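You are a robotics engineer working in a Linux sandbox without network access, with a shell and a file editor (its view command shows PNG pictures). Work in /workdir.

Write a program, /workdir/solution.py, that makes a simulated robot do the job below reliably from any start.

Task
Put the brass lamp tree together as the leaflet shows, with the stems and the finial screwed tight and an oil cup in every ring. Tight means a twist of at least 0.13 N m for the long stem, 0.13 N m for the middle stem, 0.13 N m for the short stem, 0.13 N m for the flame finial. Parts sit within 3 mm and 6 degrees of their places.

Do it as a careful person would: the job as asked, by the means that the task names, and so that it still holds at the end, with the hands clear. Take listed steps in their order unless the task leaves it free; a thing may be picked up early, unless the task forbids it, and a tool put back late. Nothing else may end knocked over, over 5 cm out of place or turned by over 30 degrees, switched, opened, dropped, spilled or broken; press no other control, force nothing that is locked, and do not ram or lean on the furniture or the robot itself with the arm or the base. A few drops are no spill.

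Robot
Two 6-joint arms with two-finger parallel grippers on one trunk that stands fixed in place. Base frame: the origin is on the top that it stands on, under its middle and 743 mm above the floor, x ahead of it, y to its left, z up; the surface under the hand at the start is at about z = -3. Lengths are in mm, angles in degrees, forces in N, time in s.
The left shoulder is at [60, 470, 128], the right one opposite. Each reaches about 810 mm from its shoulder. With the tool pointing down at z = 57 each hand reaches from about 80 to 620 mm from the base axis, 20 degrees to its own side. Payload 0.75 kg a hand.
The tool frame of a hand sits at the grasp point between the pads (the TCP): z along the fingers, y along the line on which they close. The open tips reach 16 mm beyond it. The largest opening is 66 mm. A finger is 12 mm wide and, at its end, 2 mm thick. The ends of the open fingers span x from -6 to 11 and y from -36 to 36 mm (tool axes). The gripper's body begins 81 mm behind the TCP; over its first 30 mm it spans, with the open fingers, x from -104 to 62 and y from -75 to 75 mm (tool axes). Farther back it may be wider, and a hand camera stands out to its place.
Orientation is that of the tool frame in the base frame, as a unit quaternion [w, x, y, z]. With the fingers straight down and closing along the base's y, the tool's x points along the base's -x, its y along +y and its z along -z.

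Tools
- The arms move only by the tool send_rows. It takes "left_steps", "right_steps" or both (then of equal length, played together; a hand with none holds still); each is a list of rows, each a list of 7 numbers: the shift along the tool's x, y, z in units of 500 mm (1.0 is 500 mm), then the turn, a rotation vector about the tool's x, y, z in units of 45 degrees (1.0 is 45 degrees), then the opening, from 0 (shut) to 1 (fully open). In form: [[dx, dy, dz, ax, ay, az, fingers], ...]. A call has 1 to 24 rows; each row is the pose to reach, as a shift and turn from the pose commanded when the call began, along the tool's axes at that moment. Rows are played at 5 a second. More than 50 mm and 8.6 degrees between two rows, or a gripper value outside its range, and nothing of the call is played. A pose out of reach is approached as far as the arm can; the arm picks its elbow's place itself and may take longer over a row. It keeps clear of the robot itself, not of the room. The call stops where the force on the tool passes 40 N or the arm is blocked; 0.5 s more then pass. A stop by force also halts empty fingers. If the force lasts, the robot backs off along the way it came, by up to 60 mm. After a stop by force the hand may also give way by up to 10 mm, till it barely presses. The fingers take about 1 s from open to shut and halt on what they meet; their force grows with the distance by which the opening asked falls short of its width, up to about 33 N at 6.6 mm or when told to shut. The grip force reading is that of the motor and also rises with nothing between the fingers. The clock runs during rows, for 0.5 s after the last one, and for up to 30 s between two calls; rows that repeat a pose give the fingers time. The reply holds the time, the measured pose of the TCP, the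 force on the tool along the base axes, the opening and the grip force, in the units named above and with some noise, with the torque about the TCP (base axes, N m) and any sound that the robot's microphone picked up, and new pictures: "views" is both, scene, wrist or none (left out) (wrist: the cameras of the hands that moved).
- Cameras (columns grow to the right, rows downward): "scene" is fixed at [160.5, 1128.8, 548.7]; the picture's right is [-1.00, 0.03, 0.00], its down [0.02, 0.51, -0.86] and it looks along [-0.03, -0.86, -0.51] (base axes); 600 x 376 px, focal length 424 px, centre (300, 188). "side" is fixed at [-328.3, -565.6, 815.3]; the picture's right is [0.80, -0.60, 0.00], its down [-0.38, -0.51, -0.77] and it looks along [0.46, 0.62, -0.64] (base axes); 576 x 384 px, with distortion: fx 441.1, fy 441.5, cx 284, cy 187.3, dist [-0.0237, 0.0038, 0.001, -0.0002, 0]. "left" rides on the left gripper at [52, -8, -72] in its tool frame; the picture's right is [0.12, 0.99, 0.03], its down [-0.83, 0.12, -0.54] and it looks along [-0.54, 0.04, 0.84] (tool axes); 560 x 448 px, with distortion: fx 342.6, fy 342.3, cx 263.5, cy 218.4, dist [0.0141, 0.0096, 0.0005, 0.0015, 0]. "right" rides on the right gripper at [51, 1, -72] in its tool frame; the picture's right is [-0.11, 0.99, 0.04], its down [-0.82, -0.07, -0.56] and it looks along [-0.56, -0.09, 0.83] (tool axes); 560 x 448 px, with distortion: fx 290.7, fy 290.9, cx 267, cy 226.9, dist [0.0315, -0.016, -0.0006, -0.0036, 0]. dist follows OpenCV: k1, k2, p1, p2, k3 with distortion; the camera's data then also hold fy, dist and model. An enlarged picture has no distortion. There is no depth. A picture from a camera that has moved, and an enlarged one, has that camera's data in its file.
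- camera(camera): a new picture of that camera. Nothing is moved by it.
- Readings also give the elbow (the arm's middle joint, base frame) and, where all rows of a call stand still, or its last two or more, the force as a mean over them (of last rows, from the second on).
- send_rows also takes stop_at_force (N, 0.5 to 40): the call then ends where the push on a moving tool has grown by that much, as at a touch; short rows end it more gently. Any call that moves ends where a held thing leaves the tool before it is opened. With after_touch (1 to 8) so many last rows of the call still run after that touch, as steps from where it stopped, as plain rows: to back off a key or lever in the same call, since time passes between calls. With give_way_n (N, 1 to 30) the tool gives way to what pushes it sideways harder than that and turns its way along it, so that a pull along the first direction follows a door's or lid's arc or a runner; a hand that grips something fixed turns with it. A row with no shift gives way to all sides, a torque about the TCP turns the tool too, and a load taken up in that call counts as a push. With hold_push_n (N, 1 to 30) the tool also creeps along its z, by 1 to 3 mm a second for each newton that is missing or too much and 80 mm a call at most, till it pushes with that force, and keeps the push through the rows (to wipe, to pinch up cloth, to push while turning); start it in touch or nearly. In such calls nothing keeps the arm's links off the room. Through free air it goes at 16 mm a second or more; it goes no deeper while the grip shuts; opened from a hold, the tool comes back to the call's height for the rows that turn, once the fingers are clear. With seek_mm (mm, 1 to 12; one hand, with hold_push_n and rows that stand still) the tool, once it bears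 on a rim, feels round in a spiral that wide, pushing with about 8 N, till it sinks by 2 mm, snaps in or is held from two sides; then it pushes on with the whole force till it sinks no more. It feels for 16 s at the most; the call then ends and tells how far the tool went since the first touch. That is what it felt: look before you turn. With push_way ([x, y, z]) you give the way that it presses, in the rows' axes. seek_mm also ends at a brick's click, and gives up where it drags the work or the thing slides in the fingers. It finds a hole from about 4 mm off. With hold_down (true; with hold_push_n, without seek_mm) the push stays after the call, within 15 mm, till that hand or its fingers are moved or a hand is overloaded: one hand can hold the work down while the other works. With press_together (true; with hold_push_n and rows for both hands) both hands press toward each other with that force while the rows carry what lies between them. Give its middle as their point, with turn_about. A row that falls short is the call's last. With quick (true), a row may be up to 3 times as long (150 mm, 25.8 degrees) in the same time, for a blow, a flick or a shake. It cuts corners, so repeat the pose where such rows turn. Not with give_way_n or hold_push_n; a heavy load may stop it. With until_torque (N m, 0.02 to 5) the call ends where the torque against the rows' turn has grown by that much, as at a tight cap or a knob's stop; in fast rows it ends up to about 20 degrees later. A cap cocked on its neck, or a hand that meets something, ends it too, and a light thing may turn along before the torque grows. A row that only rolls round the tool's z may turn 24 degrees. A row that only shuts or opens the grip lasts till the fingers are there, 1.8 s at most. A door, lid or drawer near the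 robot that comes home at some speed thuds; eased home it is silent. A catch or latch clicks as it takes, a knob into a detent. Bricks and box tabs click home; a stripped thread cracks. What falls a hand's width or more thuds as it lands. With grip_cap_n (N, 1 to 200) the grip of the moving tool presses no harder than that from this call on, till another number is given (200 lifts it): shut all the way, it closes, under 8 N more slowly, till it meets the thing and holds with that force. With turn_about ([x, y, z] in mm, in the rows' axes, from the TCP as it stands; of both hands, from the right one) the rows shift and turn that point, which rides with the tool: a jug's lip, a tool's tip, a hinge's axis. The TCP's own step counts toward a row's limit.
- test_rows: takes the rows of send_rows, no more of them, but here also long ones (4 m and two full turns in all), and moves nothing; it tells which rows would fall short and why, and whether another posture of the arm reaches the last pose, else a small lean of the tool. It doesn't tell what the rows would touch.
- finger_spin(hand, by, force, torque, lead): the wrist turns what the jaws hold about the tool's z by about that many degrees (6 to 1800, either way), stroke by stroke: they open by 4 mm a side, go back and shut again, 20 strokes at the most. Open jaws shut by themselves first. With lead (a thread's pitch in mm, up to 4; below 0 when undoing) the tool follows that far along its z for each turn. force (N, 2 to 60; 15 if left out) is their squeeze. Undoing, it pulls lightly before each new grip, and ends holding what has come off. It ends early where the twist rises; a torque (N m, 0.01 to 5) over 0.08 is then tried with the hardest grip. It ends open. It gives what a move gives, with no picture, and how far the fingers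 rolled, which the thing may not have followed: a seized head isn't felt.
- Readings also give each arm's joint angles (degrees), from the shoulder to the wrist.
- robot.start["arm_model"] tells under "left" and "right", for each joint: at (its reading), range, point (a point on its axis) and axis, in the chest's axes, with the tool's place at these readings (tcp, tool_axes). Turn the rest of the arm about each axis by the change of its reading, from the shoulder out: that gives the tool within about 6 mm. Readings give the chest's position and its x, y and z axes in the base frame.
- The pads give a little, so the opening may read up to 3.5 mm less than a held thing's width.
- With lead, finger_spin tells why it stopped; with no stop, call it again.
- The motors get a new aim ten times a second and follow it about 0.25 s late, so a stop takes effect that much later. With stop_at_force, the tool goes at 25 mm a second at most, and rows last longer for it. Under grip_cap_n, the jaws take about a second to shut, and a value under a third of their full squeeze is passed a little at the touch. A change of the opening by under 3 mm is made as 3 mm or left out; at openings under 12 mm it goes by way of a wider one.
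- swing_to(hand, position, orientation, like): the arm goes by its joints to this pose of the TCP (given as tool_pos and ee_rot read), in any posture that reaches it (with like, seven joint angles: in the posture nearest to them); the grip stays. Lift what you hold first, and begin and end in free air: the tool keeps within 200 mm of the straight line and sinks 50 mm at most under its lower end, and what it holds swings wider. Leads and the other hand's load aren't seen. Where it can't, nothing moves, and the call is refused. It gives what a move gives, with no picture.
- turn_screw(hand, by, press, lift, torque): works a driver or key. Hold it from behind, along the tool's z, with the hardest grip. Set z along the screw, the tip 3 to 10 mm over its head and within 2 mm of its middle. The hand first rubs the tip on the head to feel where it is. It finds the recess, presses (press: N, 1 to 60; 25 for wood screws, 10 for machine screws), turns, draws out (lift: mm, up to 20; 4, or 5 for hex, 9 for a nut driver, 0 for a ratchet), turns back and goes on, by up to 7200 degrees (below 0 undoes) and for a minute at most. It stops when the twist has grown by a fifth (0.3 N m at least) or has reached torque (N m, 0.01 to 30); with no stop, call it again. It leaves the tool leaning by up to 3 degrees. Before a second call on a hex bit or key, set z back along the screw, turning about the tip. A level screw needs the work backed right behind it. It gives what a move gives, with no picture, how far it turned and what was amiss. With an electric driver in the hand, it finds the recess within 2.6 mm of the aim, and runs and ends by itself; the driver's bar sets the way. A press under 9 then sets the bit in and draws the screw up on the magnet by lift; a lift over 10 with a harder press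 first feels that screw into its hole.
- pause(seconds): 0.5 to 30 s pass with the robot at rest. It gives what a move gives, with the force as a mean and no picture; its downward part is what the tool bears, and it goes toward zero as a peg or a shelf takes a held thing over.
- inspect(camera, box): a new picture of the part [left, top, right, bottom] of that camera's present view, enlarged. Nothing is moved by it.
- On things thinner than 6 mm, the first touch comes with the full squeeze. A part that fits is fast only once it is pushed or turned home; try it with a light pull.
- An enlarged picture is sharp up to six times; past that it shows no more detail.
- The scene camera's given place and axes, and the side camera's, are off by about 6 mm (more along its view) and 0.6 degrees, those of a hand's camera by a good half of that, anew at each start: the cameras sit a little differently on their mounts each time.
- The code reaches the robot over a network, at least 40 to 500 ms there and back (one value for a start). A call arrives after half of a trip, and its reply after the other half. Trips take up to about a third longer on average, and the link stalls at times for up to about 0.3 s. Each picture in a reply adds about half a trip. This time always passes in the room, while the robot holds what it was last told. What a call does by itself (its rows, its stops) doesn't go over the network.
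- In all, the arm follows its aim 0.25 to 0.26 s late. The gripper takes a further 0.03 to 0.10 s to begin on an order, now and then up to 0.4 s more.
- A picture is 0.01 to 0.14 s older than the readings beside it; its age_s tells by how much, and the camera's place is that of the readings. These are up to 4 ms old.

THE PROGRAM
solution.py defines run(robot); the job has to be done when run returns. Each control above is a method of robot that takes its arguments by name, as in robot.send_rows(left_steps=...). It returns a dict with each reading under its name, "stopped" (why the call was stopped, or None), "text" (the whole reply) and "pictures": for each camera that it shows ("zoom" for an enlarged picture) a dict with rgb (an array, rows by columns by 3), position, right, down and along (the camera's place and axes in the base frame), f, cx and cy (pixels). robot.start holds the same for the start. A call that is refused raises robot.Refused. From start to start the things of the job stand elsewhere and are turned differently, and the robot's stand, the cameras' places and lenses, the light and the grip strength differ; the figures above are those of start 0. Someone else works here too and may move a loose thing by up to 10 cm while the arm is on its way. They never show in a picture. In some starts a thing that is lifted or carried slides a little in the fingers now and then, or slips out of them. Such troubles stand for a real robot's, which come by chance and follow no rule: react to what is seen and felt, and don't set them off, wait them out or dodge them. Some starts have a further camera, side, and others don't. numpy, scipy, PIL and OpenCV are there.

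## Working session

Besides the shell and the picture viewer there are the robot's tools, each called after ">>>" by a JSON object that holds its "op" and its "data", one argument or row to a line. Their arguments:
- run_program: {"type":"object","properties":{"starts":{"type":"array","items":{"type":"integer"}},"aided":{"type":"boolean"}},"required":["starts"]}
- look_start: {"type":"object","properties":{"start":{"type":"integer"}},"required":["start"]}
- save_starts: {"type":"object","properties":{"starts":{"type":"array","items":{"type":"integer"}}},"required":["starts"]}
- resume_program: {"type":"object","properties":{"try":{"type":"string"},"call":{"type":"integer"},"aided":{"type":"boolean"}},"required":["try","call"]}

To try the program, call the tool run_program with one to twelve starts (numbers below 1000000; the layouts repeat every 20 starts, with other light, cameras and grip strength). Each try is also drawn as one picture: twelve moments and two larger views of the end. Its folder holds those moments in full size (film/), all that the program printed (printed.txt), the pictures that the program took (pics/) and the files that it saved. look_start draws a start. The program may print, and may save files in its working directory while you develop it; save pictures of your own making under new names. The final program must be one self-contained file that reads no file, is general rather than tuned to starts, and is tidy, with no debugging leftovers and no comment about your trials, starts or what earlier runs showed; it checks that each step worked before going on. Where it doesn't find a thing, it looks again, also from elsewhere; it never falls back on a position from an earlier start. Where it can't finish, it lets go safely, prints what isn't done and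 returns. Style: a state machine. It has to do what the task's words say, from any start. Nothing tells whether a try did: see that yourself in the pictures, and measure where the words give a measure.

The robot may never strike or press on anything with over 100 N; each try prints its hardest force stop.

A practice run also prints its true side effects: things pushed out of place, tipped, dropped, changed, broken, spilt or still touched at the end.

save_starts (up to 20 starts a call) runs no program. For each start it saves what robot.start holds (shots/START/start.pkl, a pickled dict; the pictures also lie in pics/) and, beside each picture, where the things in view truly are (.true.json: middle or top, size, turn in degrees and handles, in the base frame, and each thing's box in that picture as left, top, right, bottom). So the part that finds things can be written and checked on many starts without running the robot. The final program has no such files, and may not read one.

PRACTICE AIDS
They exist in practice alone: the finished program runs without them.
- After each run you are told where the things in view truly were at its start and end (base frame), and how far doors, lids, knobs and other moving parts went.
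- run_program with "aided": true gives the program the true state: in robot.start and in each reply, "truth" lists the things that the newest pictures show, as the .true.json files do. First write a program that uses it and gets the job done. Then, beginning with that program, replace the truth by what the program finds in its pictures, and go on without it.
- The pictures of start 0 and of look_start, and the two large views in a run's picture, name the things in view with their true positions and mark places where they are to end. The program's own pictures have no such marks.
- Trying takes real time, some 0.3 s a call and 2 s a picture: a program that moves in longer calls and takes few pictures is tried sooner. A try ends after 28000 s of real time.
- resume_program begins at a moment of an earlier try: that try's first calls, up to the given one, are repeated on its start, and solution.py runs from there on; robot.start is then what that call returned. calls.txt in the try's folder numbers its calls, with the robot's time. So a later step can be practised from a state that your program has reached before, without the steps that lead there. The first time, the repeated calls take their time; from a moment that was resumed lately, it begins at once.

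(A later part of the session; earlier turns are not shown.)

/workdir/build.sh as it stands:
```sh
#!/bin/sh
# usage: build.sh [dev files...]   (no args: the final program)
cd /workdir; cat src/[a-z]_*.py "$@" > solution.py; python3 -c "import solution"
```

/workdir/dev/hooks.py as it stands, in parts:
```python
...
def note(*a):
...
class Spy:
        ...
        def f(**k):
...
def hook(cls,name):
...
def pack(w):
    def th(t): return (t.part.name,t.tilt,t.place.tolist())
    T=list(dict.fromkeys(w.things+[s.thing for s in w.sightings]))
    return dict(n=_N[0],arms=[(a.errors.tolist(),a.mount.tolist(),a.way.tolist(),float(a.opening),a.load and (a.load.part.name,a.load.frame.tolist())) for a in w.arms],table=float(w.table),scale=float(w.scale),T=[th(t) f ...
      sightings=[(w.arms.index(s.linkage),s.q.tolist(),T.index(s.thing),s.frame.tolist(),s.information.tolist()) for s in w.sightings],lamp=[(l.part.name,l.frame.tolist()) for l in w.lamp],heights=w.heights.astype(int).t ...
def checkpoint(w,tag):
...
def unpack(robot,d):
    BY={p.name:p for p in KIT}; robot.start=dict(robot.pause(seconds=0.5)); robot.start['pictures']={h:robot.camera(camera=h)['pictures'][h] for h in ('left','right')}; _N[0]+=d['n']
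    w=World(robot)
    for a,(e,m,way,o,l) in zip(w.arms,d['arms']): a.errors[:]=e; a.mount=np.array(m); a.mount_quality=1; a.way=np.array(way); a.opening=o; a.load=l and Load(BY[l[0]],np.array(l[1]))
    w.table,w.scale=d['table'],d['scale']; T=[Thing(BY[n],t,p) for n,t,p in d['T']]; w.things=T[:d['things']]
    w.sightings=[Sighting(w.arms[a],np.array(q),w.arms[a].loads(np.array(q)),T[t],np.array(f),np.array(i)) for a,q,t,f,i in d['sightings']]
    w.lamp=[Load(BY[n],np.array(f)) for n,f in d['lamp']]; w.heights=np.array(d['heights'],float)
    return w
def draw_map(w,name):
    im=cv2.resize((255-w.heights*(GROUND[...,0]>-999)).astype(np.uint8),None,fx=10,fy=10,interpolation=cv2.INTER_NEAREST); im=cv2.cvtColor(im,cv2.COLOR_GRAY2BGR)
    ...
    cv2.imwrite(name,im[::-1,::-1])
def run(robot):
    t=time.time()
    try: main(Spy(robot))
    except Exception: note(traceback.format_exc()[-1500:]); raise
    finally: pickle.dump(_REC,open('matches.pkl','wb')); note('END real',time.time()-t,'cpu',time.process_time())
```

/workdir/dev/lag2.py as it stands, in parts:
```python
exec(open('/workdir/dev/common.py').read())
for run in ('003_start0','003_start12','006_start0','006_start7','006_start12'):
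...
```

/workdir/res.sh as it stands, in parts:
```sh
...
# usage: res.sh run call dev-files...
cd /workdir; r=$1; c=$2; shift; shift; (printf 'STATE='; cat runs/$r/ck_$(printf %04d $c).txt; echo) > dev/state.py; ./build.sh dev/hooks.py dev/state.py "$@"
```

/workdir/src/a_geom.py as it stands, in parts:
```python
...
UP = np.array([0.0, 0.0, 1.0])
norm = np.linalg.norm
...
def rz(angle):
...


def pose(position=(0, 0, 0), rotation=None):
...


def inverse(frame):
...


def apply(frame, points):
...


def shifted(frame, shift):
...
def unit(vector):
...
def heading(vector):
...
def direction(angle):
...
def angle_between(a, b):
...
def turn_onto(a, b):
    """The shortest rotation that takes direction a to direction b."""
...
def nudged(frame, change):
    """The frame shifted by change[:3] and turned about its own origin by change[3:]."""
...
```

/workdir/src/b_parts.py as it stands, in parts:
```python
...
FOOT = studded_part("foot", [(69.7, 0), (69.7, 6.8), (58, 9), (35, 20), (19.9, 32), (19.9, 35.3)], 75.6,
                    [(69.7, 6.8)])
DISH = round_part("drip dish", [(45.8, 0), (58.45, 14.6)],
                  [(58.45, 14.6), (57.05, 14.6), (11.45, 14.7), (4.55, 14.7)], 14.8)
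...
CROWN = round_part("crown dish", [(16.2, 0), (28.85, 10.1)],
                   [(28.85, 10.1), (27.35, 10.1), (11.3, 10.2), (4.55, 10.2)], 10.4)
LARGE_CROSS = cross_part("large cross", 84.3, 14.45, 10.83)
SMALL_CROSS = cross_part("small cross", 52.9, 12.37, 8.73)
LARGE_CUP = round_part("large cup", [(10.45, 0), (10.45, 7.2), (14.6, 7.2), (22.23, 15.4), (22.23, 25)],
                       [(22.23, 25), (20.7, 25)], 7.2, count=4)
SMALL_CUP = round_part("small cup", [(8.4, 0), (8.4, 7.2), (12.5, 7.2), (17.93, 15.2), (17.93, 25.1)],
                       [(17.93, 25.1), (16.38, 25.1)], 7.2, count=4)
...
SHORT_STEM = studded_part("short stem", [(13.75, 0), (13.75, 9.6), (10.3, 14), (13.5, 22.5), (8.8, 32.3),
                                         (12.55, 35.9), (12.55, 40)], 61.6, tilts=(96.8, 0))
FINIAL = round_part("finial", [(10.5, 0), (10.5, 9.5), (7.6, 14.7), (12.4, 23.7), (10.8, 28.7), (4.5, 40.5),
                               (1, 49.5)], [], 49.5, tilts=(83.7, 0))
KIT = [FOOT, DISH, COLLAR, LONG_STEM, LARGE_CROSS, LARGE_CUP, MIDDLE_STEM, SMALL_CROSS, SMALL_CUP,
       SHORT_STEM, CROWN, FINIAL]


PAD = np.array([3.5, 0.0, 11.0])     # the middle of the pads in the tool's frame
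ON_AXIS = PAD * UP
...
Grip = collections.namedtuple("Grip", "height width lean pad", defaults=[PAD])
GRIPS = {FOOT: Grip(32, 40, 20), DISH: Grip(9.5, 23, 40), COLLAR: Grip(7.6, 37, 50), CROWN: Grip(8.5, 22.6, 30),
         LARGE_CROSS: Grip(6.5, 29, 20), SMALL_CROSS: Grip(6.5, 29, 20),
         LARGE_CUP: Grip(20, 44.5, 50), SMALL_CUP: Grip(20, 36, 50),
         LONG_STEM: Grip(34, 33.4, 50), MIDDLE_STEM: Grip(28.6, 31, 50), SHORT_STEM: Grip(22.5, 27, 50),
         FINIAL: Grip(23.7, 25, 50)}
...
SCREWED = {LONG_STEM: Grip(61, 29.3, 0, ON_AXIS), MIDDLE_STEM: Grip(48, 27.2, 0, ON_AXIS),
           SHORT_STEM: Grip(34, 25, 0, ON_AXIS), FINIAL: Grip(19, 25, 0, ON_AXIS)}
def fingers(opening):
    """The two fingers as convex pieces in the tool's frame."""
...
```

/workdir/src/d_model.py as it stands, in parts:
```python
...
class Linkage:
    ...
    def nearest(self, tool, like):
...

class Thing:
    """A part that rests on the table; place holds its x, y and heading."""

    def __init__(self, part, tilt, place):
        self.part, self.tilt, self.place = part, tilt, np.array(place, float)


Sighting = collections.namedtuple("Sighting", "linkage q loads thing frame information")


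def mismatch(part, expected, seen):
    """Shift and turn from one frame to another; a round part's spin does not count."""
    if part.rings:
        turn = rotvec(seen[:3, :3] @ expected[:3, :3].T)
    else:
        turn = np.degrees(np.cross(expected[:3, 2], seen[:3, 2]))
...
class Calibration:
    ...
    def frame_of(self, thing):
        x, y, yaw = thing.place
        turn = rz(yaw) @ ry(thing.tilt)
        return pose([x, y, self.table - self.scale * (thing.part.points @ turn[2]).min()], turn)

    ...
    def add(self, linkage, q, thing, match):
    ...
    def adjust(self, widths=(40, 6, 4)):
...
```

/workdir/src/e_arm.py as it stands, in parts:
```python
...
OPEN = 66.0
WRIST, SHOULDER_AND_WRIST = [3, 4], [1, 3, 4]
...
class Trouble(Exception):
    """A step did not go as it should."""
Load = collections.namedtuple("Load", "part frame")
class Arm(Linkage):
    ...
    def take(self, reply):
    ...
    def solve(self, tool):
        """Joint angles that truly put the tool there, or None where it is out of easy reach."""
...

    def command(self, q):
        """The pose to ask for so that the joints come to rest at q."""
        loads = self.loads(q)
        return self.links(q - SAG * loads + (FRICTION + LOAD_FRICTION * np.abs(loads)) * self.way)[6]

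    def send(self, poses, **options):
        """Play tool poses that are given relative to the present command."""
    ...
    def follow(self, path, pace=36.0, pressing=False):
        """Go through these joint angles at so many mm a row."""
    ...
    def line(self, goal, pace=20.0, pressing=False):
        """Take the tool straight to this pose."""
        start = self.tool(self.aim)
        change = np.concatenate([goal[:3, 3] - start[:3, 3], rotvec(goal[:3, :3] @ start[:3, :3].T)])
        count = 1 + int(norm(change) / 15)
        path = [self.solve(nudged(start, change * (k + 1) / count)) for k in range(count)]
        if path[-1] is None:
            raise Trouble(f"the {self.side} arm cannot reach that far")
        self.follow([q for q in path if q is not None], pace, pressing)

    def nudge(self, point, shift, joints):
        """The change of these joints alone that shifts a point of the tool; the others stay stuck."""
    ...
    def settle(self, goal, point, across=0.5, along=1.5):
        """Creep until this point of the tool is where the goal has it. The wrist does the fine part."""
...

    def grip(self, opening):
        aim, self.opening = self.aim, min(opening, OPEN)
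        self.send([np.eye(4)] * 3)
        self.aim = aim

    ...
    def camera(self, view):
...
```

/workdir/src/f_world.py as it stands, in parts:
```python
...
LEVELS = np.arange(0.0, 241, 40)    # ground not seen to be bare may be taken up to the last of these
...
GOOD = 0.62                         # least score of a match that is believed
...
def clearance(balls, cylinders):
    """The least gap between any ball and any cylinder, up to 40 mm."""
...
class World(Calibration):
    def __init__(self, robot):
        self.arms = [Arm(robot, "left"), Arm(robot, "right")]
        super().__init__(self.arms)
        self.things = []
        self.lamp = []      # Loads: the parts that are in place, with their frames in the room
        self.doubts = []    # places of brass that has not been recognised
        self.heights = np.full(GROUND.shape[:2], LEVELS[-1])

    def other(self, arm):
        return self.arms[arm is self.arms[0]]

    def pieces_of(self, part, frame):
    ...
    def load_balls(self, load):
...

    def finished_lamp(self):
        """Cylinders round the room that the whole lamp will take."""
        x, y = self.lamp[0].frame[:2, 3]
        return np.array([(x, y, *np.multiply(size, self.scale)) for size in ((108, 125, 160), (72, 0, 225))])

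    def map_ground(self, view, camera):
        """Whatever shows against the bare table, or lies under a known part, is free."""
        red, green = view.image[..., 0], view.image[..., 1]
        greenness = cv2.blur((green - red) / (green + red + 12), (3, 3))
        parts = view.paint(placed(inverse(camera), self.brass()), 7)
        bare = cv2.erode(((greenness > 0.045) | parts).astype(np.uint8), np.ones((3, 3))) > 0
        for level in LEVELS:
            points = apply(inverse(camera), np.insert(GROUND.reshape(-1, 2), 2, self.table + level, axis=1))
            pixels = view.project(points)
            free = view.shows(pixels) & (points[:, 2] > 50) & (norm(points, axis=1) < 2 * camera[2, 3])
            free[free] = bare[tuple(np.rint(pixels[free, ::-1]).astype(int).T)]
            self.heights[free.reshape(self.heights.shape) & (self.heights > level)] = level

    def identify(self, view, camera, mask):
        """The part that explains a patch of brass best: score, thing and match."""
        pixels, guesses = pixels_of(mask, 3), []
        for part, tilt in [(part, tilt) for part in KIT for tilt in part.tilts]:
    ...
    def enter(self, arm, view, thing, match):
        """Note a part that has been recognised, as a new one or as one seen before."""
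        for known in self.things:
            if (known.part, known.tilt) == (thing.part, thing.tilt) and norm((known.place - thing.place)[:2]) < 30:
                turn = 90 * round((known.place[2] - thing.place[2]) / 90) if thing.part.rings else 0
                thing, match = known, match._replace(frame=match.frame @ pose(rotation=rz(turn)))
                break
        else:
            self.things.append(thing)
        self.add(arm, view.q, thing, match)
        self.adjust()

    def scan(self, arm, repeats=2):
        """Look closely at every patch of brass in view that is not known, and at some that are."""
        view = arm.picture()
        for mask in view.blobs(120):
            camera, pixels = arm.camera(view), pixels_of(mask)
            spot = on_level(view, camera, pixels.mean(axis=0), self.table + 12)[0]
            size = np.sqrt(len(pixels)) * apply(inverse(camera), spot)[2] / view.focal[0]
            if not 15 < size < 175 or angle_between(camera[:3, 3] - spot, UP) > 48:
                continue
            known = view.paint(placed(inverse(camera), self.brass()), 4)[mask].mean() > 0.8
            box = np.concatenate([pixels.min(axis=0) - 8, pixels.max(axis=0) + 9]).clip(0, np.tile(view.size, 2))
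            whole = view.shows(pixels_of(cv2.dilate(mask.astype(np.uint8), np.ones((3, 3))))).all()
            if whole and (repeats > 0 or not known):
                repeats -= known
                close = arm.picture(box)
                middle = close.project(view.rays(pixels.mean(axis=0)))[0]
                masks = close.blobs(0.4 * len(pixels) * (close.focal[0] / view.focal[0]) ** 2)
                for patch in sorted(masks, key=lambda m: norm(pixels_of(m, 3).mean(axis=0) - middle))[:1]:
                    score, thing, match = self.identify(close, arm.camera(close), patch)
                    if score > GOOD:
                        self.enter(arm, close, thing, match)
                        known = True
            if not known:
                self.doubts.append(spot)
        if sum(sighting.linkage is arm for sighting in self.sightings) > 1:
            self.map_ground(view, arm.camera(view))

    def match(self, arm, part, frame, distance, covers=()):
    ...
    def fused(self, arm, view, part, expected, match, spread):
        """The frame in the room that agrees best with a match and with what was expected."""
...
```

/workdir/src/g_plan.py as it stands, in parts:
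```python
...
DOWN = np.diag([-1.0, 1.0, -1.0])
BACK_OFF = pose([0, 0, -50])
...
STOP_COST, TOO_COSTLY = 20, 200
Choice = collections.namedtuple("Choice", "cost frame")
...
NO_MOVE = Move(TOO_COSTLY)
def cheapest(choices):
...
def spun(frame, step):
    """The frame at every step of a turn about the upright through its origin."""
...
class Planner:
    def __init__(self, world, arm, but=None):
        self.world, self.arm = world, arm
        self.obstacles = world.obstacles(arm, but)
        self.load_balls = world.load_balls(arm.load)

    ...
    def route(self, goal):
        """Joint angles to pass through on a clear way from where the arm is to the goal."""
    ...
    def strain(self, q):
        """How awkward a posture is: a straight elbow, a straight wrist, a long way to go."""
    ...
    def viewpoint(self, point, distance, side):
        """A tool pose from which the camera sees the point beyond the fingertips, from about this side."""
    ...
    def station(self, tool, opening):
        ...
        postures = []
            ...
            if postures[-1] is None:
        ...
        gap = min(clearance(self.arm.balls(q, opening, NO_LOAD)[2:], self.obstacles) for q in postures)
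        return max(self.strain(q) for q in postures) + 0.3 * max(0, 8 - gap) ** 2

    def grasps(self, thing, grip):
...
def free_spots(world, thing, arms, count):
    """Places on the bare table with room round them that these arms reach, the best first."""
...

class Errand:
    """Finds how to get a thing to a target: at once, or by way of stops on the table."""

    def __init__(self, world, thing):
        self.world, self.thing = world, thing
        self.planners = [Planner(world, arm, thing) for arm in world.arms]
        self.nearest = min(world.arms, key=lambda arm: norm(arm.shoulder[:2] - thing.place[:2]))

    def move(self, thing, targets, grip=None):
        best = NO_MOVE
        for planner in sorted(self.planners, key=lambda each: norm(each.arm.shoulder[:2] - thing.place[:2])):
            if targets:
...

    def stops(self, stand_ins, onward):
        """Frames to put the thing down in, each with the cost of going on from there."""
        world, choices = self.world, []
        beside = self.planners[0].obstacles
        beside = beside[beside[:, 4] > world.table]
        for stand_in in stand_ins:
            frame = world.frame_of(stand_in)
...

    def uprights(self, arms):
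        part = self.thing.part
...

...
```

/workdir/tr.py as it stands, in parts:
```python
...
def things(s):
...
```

```bash
cd /workdir
python3 - <<'E'
def edit(p,*pairs):
    s=open(p).read()
    for a,b in pairs:
        assert s.count(a)==1,(p,a,s.count(a)); s=s.replace(a,b)
    open(p,'w').write(s)
open('dev/ed.py','w').write('''def edit(p,*pairs):
    p='/workdir/'+p; s=open(p).read()
    for a,b in pairs:
        assert s.count(a)==1,(p,a,s.count(a)); s=s.replace(a,b)
    open(p,'w').write(s)
def span(p,a,b,new):
    p='/workdir/'+p; s=open(p).read(); i=s.index(a); j=s.index(b,i+1) if b else len(s); open(p,'w').write(s[:i]+new+s[j:])
''')
import sys; sys.path.insert(0,'dev'); from ed import *
edit('src/b_parts.py',("FOOT: Grip(32, 40, 20)","FOOT: Grip(44, 8, 10)"),
('''       SHORT_STEM, CROWN, FINIAL]

''','''       SHORT_STEM, CROWN, FINIAL]
LEAFLET = [part for part in KIT for _ in range(part.count)]     # the order in which they go together
CUPS = (LARGE_CUP, SMALL_CUP)
'''))
span('src/d_model.py','class Thing:','Sighting =','''class Thing:
    """A loose part. On the table, place holds its x, y and heading; on anything else, perch is its frame."""

    def __init__(self, part, tilt, place, perch=None):
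        self.part, self.tilt, self.place, self.perch = part, tilt, np.array(place, float), perch
        self.score = 1.0


def thing_at(part, frame, perched=False):
    tilt = min(part.tilts, key=lambda angle: abs(angle - angle_between(frame[:3, 2], UP)))
    yaw = heading(frame[:3, 2] if tilt % 180 else frame[:3, 0])
    return Thing(part, tilt, [*frame[:2, 3], yaw], frame if perched else None)


''')
edit('src/d_model.py',('''        x, y, yaw = thing.place
''','''        if thing.perch is not None:
            return thing.perch
        x, y, yaw = thing.place
'''))
edit('src/e_arm.py',('''    def command(self, q):''','''    def reach(self, tool):
        q = self.solve(tool)
        if q is None:
            raise Trouble(f"the {self.side} arm cannot reach that far")
        return q

    def command(self, q):'''),
('''        path = [self.solve(nudged(start, change * (k + 1) / count)) for k in range(count)]
        if path[-1] is None:
            raise Trouble(f"the {self.side} arm cannot reach that far")
        self.follow([q for q in path if q is not None], pace, pressing)''','''        path = [self.solve(nudged(start, change * k / count)) for k in range(1, count)]
        self.follow([q for q in path if q is not None] + [self.reach(goal)], pace, pressing)'''),
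('''    def grip(self, opening):''','''    def press(self, point, *shifts):
        """Slow, short moves of a point of the tool that may meet resistance."""
        steps = [self.nudge(point, shift, SHOULDER_AND_WRIST) for shift in shifts]
        self.follow(self.aim + np.cumsum(steps, axis=0), 2, pressing=True)

    def roll(self, angle, step, **options):
        """Roll the wrist to this angle; tells whether it got there."""
        turn = angle - self.q[5]
        calls = 1 + int(abs(turn) / 170)
        rows = [pose(rotation=rz(a)) for a in np.linspace(0, turn / calls, 2 + int(abs(turn) / calls / step))[1:]]
        return not any(self.send(rows, **options)["stopped"] for _ in range(calls))

    def grip(self, opening):'''))
span('src/f_world.py','    def finished_lamp','    def map_ground','''    def finished_lamp(self):
        """Cylinders round the room that the whole lamp will take."""
        return np.array([(*self.site, *np.multiply(size, self.scale)) for size in ((108, 125, 160), (72, 0, 225))])

    def missing(self):
        present = collections.Counter(each.part for each in self.things + self.lamp)
        return list((collections.Counter(LEAFLET) - present).elements())

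    def drop_extras(self):
        """Where there are more of a part than the kit has, the worst matches were something else."""
        for part in KIT:
            alike = sorted((thing for thing in self.things if thing.part is part), key=lambda thing: -thing.score)
            for thing in alike[part.count - sum(load.part is part for load in self.lamp):]:
                self.things.remove(thing)

    def map_ground(self):
        self.heights[:] = LEVELS[-1]
        for arm, view in self.overviews:
            self.carve(view, arm.camera(view))

''')
edit('src/f_world.py',('def map_ground(self, view, camera):','def carve(self, view, camera):'),
('''        self.heights = np.full''','''        self.site = None    # where the lamp is to stand
        self.overviews = []
        self.heights = np.full'''),
('''                thing, match = known, match._replace''','''                known.score += thing.score / 10
                thing, match = known, match._replace'''),
('''                        self.enter(arm, close, thing, match)''','''                        thing.score = score
                        self.enter(arm, close, thing, match)'''),
('''        if sum(sighting.linkage is arm for sighting in self.sightings) > 1:
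            self.map_ground(view, arm.camera(view))
''','''        self.overviews.append((arm, view))
        if sum(sighting.linkage is arm for sighting in self.sightings) > 1:
            self.carve(view, arm.camera(view))
'''))
span('src/g_plan.py','class Errand','    def move(self, thing, targets','''class Errand:
    """Finds how to get a thing to a target: at once, or by way of stops on the table."""

    def __init__(self, world, thing):
        self.world, self.thing = world, thing
        self.obstacles = world.obstacles(None, thing)
        self.planners = [Planner(world, arm, self.obstacles) for arm in world.arms]
        self.nearest, self.builder = (min(world.arms, key=lambda arm: norm(arm.shoulder[:2] - place))
                                      for place in (thing.place[:2], world.site))

''')
span('src/g_plan.py','    def uprights',None,'''    def uprights(self):
        part = self.thing.part
        return [Thing(part, 0, [*spot, yaw])
                for spot in free_spots(self.world, self.thing, [self.nearest, self.builder], 12)
                for yaw in range(0, 90, 15 if part.rings else 90)]

    def turned_round(self):
        part, tilt = self.thing.part, self.thing.tilt
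        return [Thing(part, tilt, [*spot, heading(self.nearest.shoulder[:2] - spot) + yaw])
                for spot in free_spots(self.world, self.thing, [self.nearest], 4) for yaw in (-50, 0, 50)]

    def towards(self, targets):
        """The first move on the way to one of these places on the lamp."""
        thing, grip = self.thing, SCREWED.get(self.thing.part)
        best = NO_MOVE if grip and thing.tilt else self.move(thing, targets, grip)._replace(final=True)
        if best.cost > STOP_COST + 20:
            stands = self.stops(self.uprights(), lambda it: self.move(it, targets, grip).cost)
            best = cheapest([best, self.move(thing, stands)])
            if stands and best.cost > stands[0].cost + STOP_COST + 20:
                lies = self.stops(self.turned_round(), lambda it: self.move(it, stands).cost)
                best = cheapest([best, self.move(thing, lies)])
        return best

    def aside(self):
        """A move that gets the thing out of the lamp's way."""
        return self.move(self.thing, self.stops(self.uprights(), lambda it: 0)
                         + self.stops(self.turned_round(), lambda it: STOP_COST))

    def will_be_shut_in(self):
        """Whether the finished lamp would make the thing hard to take."""
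        thing, grip = self.thing, GRIPS[self.thing.part]
        here = [Choice(0, self.world.frame_of(thing))]
        now, later = (min(Planner(self.world, arm, obstacles).move(thing, grip, here).cost for arm in self.world.arms)
                      for obstacles in (self.obstacles, np.vstack([self.obstacles, self.world.finished_lamp()])))
        return later > now + STOP_COST


''')
edit('src/g_plan.py',('''    def __init__(self, world, arm, but=None):
        self.world, self.arm = world, arm
        self.obstacles = world.obstacles(arm, but)
''','''    def __init__(self, world, arm, obstacles=None):
        self.world, self.arm = world, arm
        self.obstacles = world.obstacles(arm) if obstacles is None else obstacles
'''),('''        beside = self.planners[0].obstacles
        beside = beside[beside[:, 4] > world.table]
''','''        beside = self.obstacles[self.obstacles[:, 4] > world.table]
'''),
('''        return max(self.strain(q) for q in postures) + 0.3 * max(0, 8 - gap) ** 2
''','''        outwards = tool[:3, 3] - [*self.world.site, tool[2, 3]]
        over_ring = 30 < norm(outwards) < 110 and tool[2, 3] > 100     # from outside, the camera sees the cross
        return (max(self.strain(q) for q in postures) + 0.3 * max(0, 8 - gap) ** 2
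                + 0.1 * over_ring * angle_between(outwards, tool[:3, 0]))
'''))
E
cat > src/h_hand.py <<'E'
# --------------------------------------------------------------------------------------
# What a hand does with the parts; each skill raises Trouble where it does not work out
# --------------------------------------------------------------------------------------

PITCH = 1.5
TIGHT = 0.18    # N m, with a margin over what the task asks
SEEN = 0.5      # least quality of a match that is made close to where the part is expected
# Where to try a hole, in mm from where it was seen, along the tool's axes.
TRIES = [(0, 0), (0, 0), (2, 0), (-2, 0), (0, 2), (0, -2), (3.5, 0), (-3.5, 0)]


class Hand:
    def __init__(self, world, arm):
        self.world, self.arm = world, arm

    def travel(self, tool):
        self.arm.follow(Planner(self.world, self.arm).route(self.arm.reach(tool)))

    def park(self):
        rest = pose([230, 1.1 * self.arm.shoulder[1], 290], DOWN)
        if norm((self.arm.here() - rest)[:3, 3]) > 30:
            self.travel(rest)

    def look_at(self, point, distance, side):
        """Bring the camera to bear on a point; tells whether the arm can."""
        tool = Planner(self.world, self.arm).viewpoint(np.asarray(point, float), distance, side).frame
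        if tool is not None:
            self.travel(tool)
        return tool is not None

    def measure(self, thing):
        """The frame of a loose part, from a close look."""
        world, arm = self.world, self.arm
        view, match = world.match(arm, thing.part, world.frame_of(thing), 14)
        if match.quality < GOOD:
            world.things.remove(thing)
            raise Trouble(f"the {thing.part.name} is not where it was")
        if thing.perch is not None:
            return world.fused(arm, view, thing.part, thing.perch, match, [10] * 6)
        world.add(arm, view.q, thing, match)
        world.adjust()
        return world.fused(arm, view, thing.part, world.frame_of(thing), match, (10, 10, .7, .2, .2, 20))

    def see_on_lamp(self, index, distance=7, spread=(8, 8, 1.5, .2, .2, 10)):
        """The frame of a part of the lamp as it shows now, or None."""
        world = self.world
        part, frame = world.lamp[index]
        held = [(arm.load.part, arm.here() @ arm.load.frame) for arm in world.arms if arm.load]
        covers = [piece for load in world.lamp[index + 1:] + held for piece in world.pieces_of(*load)]
        view, match = world.match(self.arm, part, frame, distance, covers)
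        return world.fused(self.arm, view, part, frame, match, spread) if match.quality > SEEN else None

    def locate_top(self):
        """Correct the lamp's place by the part that is to carry the next one."""
        index = self.world.top()
        frame = self.see_on_lamp(index)
        if frame is None:
            raise Trouble("the lamp is not where it was")
        self.world.correct_lamp(index, frame)

    def check_load(self):
        """See how the part lies in the fingers."""
        world, arm = self.world, self.arm
        part, frame = arm.load
        view, match = world.match(arm, part, arm.here() @ frame, 6)
        if match.quality < SEEN:
            raise Trouble(f"the {part.name} has slipped")
        tool = arm.tool(view.q)
        arm.load = Load(part, inverse(tool) @ world.fused(arm, view, part, tool @ frame, match, [5] * 6))

    def holding(self, frame, rise=0.0):
        """The tool pose that holds the part so far above this frame."""
        return shifted(frame @ inverse(self.arm.load.frame), rise * UP)

    def height_over(self, frame):
        return (self.arm.here() @ self.arm.load.frame - frame)[2, 3]

    def clasp(self, move):
        """Shut the fingers on the thing; gives its frame."""
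        world, arm, part = self.world, self.arm, move.thing.part
        width, arm.opening = move.grip.width * world.scale, OPEN
        self.travel(world.frame_of(move.thing) @ move.grasp @ BACK_OFF)
        frame = self.measure(move.thing)
        tool = frame @ move.grasp
        near = tool @ pose([0, 0, -16])
        arm.opening = min(width + (8 if part is CROWN else 16), OPEN)
        arm.line(near, 8)
        arm.settle(near, PAD, 1.2, 3)
        arm.line(tool, 5)
        arm.settle(tool, PAD, 1.2 if move.grip.lean else 0.6)
        arm.grip(0)
        world.things.remove(move.thing)
        if abs(arm.width - width) > 3.5:
            raise Trouble(f"the fingers missed the {part.name}")
        return frame

    def pick(self, move):
        arm, frame = self.arm, self.clasp(move)
        arm.load = Load(move.thing.part, inverse(arm.here()) @ frame)
        arm.line(self.holding(frame, 45), 12)
        self.check_load()

    def withdraw(self):
        """Let go and back off."""
        arm, tool = self.arm, self.arm.here()
        arm.grip(arm.width + (8 if arm.load and arm.load.part is CROWN else 16))
        arm.load = None
        arm.line(tool @ BACK_OFF, 12)
        arm.grip(OPEN)

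    def set_down(self, frame):
        arm = self.arm
        self.travel(self.holding(frame, 40))
        self.check_load()
        arm.line(self.holding(frame, 7))
        arm.line(self.holding(frame, -2), 3, pressing=True)
        thing = thing_at(arm.load.part, arm.here() @ arm.load.frame)
        self.world.things.append(thing)
        self.withdraw()
        self.measure(thing)

    def drag(self, move):
        """The foot is too heavy to lift: slide it by its stud."""
        arm, frame = self.arm, self.clasp(move)
        in_hand = inverse(arm.here()) @ frame
        way = (move.target - frame)[:3, 3] * [1, 1, 0]
        arm.line(shifted(arm.here(), way + 10 * unit(way) + 5 * UP), 4, pressing=True)
        arm.line(arm.here(), 4)
        self.world.lamp.append(Load(FOOT, self.world.frame_of(thing_at(FOOT, arm.here() @ in_hand))))
        self.withdraw()

    def line_up(self, target, rise, miss=(0, 0)):
        """Look at the part and at the lamp, and hold the one just over its seat on the other."""
        arm = self.arm
        self.check_load()
        self.locate_top()
        target = min(self.world.seats(), key=lambda seat: norm((seat.frame - target)[:3] * [20, 20, 20, 1])).frame
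        over = self.holding(target, rise) @ pose([*miss, 0])
        arm.line(over, 8)
        arm.settle(over, arm.load.frame[:3, 3])
        return target

    def put_on_stud(self, target):
        world, arm, part = self.world, self.arm, self.arm.load.part
        stud = max(frame[2, 3] + world.scale * each.height for each, frame in world.lamp) - target[2, 3]
        for miss in TRIES:
            target = self.line_up(target, stud + 3, miss)
            arm.press(arm.load.frame[:3, 3], (stud - 7 - self.height_over(target)) * UP)
            if self.height_over(target) < stud - 2.2:
                break
            arm.line(self.holding(target, stud + 18), 8)
        else:
            raise Trouble(f"the {part.name} does not go onto the stud")
        if part not in SCREWED:
            arm.line(self.holding(target, -2), 5, pressing=True)
        world.lamp.append(Load(part, target))

    def put_in_ring(self, target):
        arm = self.arm
        target = self.line_up(target, 11)
        arm.press(arm.load.frame[:3, 3], (-3 - self.height_over(target)) * UP)
        self.world.lamp.append(Load(arm.load.part, target))

    def sweep(self):
        """How far the wrist may roll either way before the camera's bracket nears the forearm."""
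        return 135 if self.arm.q[4] > 100 else 160

    def regrip(self):
        """Open, roll back, and take the part at the top anew, on the wrist's axis."""
        world, arm = self.world, self.arm
        part = world.lamp[-1].part
        arm.grip(SCREWED[part].width + 14)
        arm.roll(-self.sweep(), 22)
        frame = self.see_on_lamp(len(world.lamp) - 1, 9, (8, 8, 8, .2, .2, 10))
        if frame is None:
            raise Trouble(f"the {part.name} is not on its stud")
        turn = arm.here()[:3, :3]
        middle = apply(frame, SCREWED[part].height * world.scale * UP)
        tool = pose(middle, turn_onto(turn[:, 2], -UP) @ turn) @ pose(-ON_AXIS)
        arm.line(tool, 4)
        arm.settle(tool, ON_AXIS, 0.8, 2)
        arm.grip(0)

    def screw(self):
        """Run the part in the fingers down its thread stroke by stroke, then tighten it."""
        arm = self.arm
        arm.load = None
        for _ in range(12):
            free = arm.roll(self.sweep(), 14, until_torque=0.2)
            self.regrip()
            if not free:
                reply = arm.take(arm.robot.finger_spin(hand=arm.side, by=150, lead=PITCH, torque=TIGHT))
                if "torque asked" in (reply["stopped"] or ""):
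                    return
                self.regrip()
        raise Trouble(f"the {self.world.lamp[-1].part.name} does not get tight")


E
cat > src/i_job.py <<'E'
# --------------------------------------------------------------------------------------
# The job: each state does its work and returns the next state
# --------------------------------------------------------------------------------------

# Points on the left half of the table whose views cover it; the right half mirrors them.
SURVEY = [(280, 110), (480, 110), (80, 130), (120, 290), (300, 370), (500, 370), (470, 630), (270, 620), (90, 670)]
PATIENCE = 8    # troubles with one part before the job is given up


class Job:
    def __init__(self, robot):
        self.robot, self.world = robot, World(robot)
        self.hands = [Hand(self.world, arm) for arm in self.world.arms]
        self.hand = self.hands[0]
        self.move = None
        self.tight = set()
        self.troubles = collections.Counter()

    def run(self):
        state = self.survey
        while state:
            try:
                state = state()
            except (Trouble, self.robot.Refused) as trouble:
                print("Trouble:", trouble)
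                self.troubles[len(self.world.lamp)] += 1
                count = self.troubles[len(self.world.lamp)]
                state = self.recover if count < PATIENCE else self.finish if count < PATIENCE + 2 else None

    def use(self, arm):
        """Work with this arm, the other one out of its way."""
        for hand in self.hands:
            if hand.arm is not arm:
                self.hand = hand
                hand.park()
        self.hand = self.hands[self.world.arms.index(arm)]
        return self.hand

    def survey(self):
        for arm in self.world.arms:
            arm.line(pose([*arm.here()[:2, 3] * [0.9, 1] + [0, arm.shoulder[1] / 12], 290], DOWN), 30)
        for arm in self.world.arms:
            for k, (x, y) in enumerate(SURVEY):
                if self.use(arm).look_at([x, y * np.sign(arm.shoulder[1]), 0], 400, 130 * k):
                    self.world.scan(arm)
        return self.search

    def search(self):
        """Look for the parts that are not accounted for: where there was doubt, then everywhere."""
        world = self.world
        grid = [(x, side * y, 0) for side in (1, -1) for x, y in SURVEY]
        for k in range(60):
            world.drop_extras()
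            if not world.missing():
                return self.choose if world.lamp else self.choose_site
            if not world.doubts and not grid:
                break
            point = np.array(world.doubts.pop() if world.doubts else grid.pop())
            if self.use(world.nearest_arm(point)).look_at(point, 330, 100 * k):
                world.scan(self.hand.arm, repeats=1)
            known = [each.place[:2] for each in world.things] + [point[:2]]
            world.doubts = [spot for spot in world.doubts if norm(known - spot[:2], axis=1).min() > 45]
        raise Trouble("not found: " + ", ".join(part.name for part in world.missing()))

    def choose_site(self):
        """The lamp stays where its foot is, unless no arm would reach its top there."""
        world = self.world
        world.map_ground()
        foot = next(thing for thing in world.things if thing.part is FOOT)
        for side in (0, 120, 240):
            if self.use(world.nearest_arm(foot.place)).look_at([*foot.place[:2], 30], 220, side):
                self.hand.measure(foot)
        world.site = best_site(world, foot)
        return self.clear_way

    def clear_way(self):
        world = self.world
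        foot = next(thing for thing in world.things if thing.part is FOOT)
        frame = world.frame_of(foot)
        if norm(world.site - foot.place[:2]) < 8:
            world.things.remove(foot)
            world.lamp.append(Load(FOOT, frame))
            return self.choose
        for thing in in_the_way(world, foot, world.site):
            self.move = Errand(world, thing).aside()
            return self.pick
        move = Errand(world, foot).move(foot, [Choice(0, shifted(frame, [*(world.site - foot.place[:2]), 0]))])
        self.use(move.arm).drag(move)
        return self.check

    def choose(self):
        """Find the next move towards the leaflet's next step."""
        world = self.world
        if not world.lamp:
            return self.clear_way
        if len(world.lamp) == len(LEAFLET):
            return self.finish
        part = LEAFLET[len(world.lamp)]
        for thing in world.things if part is LARGE_CROSS else ():
            if thing.part is not part and norm(thing.place[:2] - world.site) < 240:
                errand = Errand(world, thing)
                if errand.will_be_shut_in():
                    self.move = errand.aside()
                    return self.pick
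        self.move = cheapest(Errand(world, thing).towards(world.seats()) for thing in world.things if thing.part is part)
        return self.pick

    def pick(self):
        move = self.move
        if move.arm is None:
            raise Trouble("no arm can take the next part")
        hand = self.use(move.arm)
        if move.final and move.thing.part is DISH:      # the dish will hide the foot from this hand
            hand.travel(move.target @ move.grasp @ BACK_OFF @ BACK_OFF)
            hand.locate_top()
        hand.pick(move)
        return self.put_on if move.final else self.put_down

    def put_down(self):
        self.hand.set_down(self.move.target)
        return self.choose

    def put_on(self):
        hand, part, target = self.hand, self.move.thing.part, self.move.target
        if part in SCREWED:
            q = hand.arm.reach(hand.holding(target, 30))
            target = target @ pose(rotation=rz(q[5] + (125 if q[4] > 100 else 150)))
        hand.travel(hand.holding(target, 60 if part is DISH else 30 if part in SCREWED else 42))
        if part in CUPS:
            hand.put_in_ring(target)
        else:
            hand.put_on_stud(target)
        if part in SCREWED:
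            return self.screw
        hand.withdraw()
        return self.check

    def screw(self):
        self.hand.screw()
        self.tight.add(self.world.lamp[-1].part)
        self.hand.withdraw()
        return self.check

    def check(self):
        """See that the last part sits where it should."""
        world, index = self.world, len(self.world.lamp) - 1
        part, seat = world.lamp[index]
        frame = self.hand.see_on_lamp(index, 12, [10] * 6)
        if frame is None:
            world.lamp.pop()
            raise Trouble(f"the {part.name} did not stay on the lamp")
        if frame[2, 3] - seat[2, 3] > 3.5 or angle_between(frame[:3, 2], UP) > 5.5:
            world.lamp.pop()
            world.things.append(thing_at(part, frame, perched=True))
            raise Trouble(f"the {part.name} is not seated")
        return self.choose

    def recover(self):
        hand, arm, world = self.hand, self.hand.arm, self.world
        world.doubts.append(arm.here()[:3, 3] * [1, 1, 0])
        if arm.load and arm.width > 4:
            thing = thing_at(arm.load.part, arm.here() @ arm.load.frame)
            thing.place[:2] = next(free_spots(world, thing, [arm], 1))
            hand.set_down(world.frame_of(thing))
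        elif arm.opening < OPEN:
            hand.withdraw()
        return self.search

    def finish(self):
        for hand in self.hands:
            hand.park()
        print("Not done:" if len(self.world.lamp) < len(LEAFLET) else "Done.", *(p.name for p in LEAFLET[len(self.world.lamp):]))


def run(robot):
    Job(robot).run()
E
python3 - <<'E'
import sys; sys.path.insert(0,'/workdir/dev'); from ed import *
edit('src/f_world.py',('''    def other(self, arm):
        return self.arms[arm is self.arms[0]]
''','''    def nearest_arm(self, point):
        return min(self.arms, key=lambda arm: norm(arm.shoulder[:2] - point[:2]))
'''),('''    def missing(self):''','''    def top(self):
        """Which part of the lamp carries the next one."""
        return max(index for index, load in enumerate(self.lamp) if load.part not in CUPS)

    def correct_lamp(self, index, frame):
        """One part has been seen in this frame: the whole lamp is shifted, a cross is turned with its cups."""
        part, old = self.lamp[index]
        turn = rz(heading(frame[:3, 0]) - heading(old[:3, 0])) if part.rings else None
        turning, shifting = (pose(frame[:3, 3], each) @ pose(-old[:3, 3]) for each in (turn, None))
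        self.lamp = [Load(load.part, (turning if index <= k <= index + 4 else shifting) @ load.frame)
                     for k, load in enumerate(self.lamp)]
        self.site = frame[:2, 3]

    def seats(self):
        """The frames in which the leaflet's next part may go on the lamp."""
        part, (carrier, frame) = LEAFLET[len(self.lamp)], self.lamp[self.top()]
        face = frame[:3, 3] + carrier.seat * self.scale * UP
        if part is SMALL_CROSS:
            large = self.lamp[LEAFLET.index(LARGE_CROSS)].frame
            return [Choice(0, each) for each in spun(pose(face, rz(heading(large[:3, 0]) + 45)), 90)]
        if part not in CUPS:
            return [Choice(0, each) for each in spun(pose(face), 20)]
        filled = [load.frame[:3, 3] - face for load in self.lamp if load.part is part]
        rings = [frame[:3, :3] @ ring * self.scale for ring in carrier.rings]
        rings = [ring for ring in rings if all(norm(ring - cup) > 30 for cup in filled)]
        if len(filled) == 1:    # the loose cross stays level with its cups opposite each other
            rings = [min(rings, key=lambda ring: ring @ filled[0])]
        return [Choice(0, each) for ring in rings for each in spun(pose(face + ring - part.seat * self.scale * UP), 20)]

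    def missing(self):'''))
edit('src/g_plan.py',('''        self.nearest, self.builder = (min(world.arms, key=lambda arm: norm(arm.shoulder[:2] - place))
                                      for place in (thing.place[:2], world.site))
''','''        self.nearest, self.builder = world.nearest_arm(thing.place), world.nearest_arm(world.site)
'''),('''class Errand:''','''def in_the_way(world, foot, site):
    """The things that the foot would push if it slid to the site."""
    track = np.array([(*xy, FOOT.radius * world.scale, -50, 50) for xy in np.linspace(foot.place[:2], site, 5)])
    return [thing for thing in world.things if thing is not foot and norm(thing.place[:2] - site) < 250
            and clearance(world.load_balls(Load(thing.part, world.frame_of(thing))), track[1:]) < 12]


def best_site(world, foot):
    """The place near the foot where an arm can screw on the finial with the least to be cleared away."""
    arm = world.nearest_arm(foot.place)
    top = world.table + world.scale * sum(part.seat for part in KIT if part not in CUPS) + 35
    inwards, sites = heading(arm.shoulder[:2] - foot.place[:2]), []
    for turn in range(-40, 41, 10):
        for distance in range(0, 200, 10):
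            site = foot.place[:2] + distance * direction(inwards + turn)[:2]
            if arm.solve(pose([*site, top], DOWN)) is not None:
                sites.append((distance + 40 * len(in_the_way(world, foot, site)), *site))
                break
    return np.array(min(sites)[1:])


class Errand:'''))
edit('src/h_hand.py',('''        self.check_load()
        self.locate_top()
        target = min''','''        self.check_load()
        if arm.load.part is not DISH:
            self.locate_top()
        target = min'''))
span('dev/hooks.py','def run(robot)',None,'''@hook(Hand,'check_load')
def _(f,s):
    old=s.arm.load.frame; f(s); l=s.arm.load; note('  in hand',apply(l.frame,GRIPS[l.part][0]*s.world.scale*UP),'axis',l.frame[:3,2]*57.3,'w',s.arm.width)
    d=mismatch(l.part,old,l.frame)
    if norm(d[:3])>3 or norm(d[3:])>4: note('SLID',l.part.name,d)
@hook(Hand,'clasp')
def _(f,s,m):
    w=s.world; note('PICK',s.arm.side,m.thing.part.name,m.thing.tilt,m.thing.place,'cost',float(m.cost),'leans %.0f %.0f'%tuple(angle_between((x@m.grasp)[:3,2],-UP) for x in (w.frame_of(m.thing),m.target)),'to',m.target[:3,3],'FINAL' if m.final else ''); return f(s,m)
@hook(Hand,'line_up')
def _(f,s,*a):
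    s.arm.T=f(s,*a); s.arm.rise=a[1]; return s.arm.T
@hook(Arm,'press')
def _(f,s,p,*a):
    g=lambda:(apply(s.here(),p)-s.T[:3,3]); b=g(); f(s,p,*a); note('PRESS',s.load.part.name,'rise %.1f'%s.rise,b,'->',g(),'F',s.robot.last[s.side+'_contact_force'])
@hook(Arm,'roll')
def _(f,s,angle,*a,**k):
    r=f(s,angle,*a,**k)
    if k: note('  roll',r,'q',s.q[4:],'T',s.robot.last[s.side+'_wrist_torque'],s.width)
    return r
for _n in ('survey','search','choose_site','clear_way','recover','finish','screw','check'):
    @hook(Job,_n)
    def _(f,s,_n=_n):
        note('STATE',_n); r=f(s)
        if _n=='choose_site':
            w=s.world; checkpoint(w,'site'); draw_map(w,'map.png'); note('SITE',w.site,'table',float(w.table),'scale',float(w.scale*100),*[a.errors[:6] for a in w.arms])
        if _n=='check': checkpoint(s.world,'ON %d %s'%(len(s.world.lamp),s.world.lamp[-1].part.name))
        return r
def print(*a): note('PRINT',*a)
def main(robot): Job(robot).run()
def run(robot):
    t=time.time()
    try: main(Spy(robot))
    except Exception: note('CRASH',traceback.format_exc()[-900:])
    finally: pickle.dump(_REC,open('matches.pkl','wb')); note('END real',time.time()-t,'cpu',time.process_time())
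''')
edit('dev/hooks.py',("heights=w.heights.astype(int).tolist())","heights=w.heights.astype(int).tolist(),site=None if w.site is None else list(map(float,w.site)))"),("    return w\ndef draw_map","    w.site=np.array(d.get('site') or [270,110.])\n    return w\ndef draw_map"))
E
./build.sh dev/hooks.py
```

```text
(no output)
```

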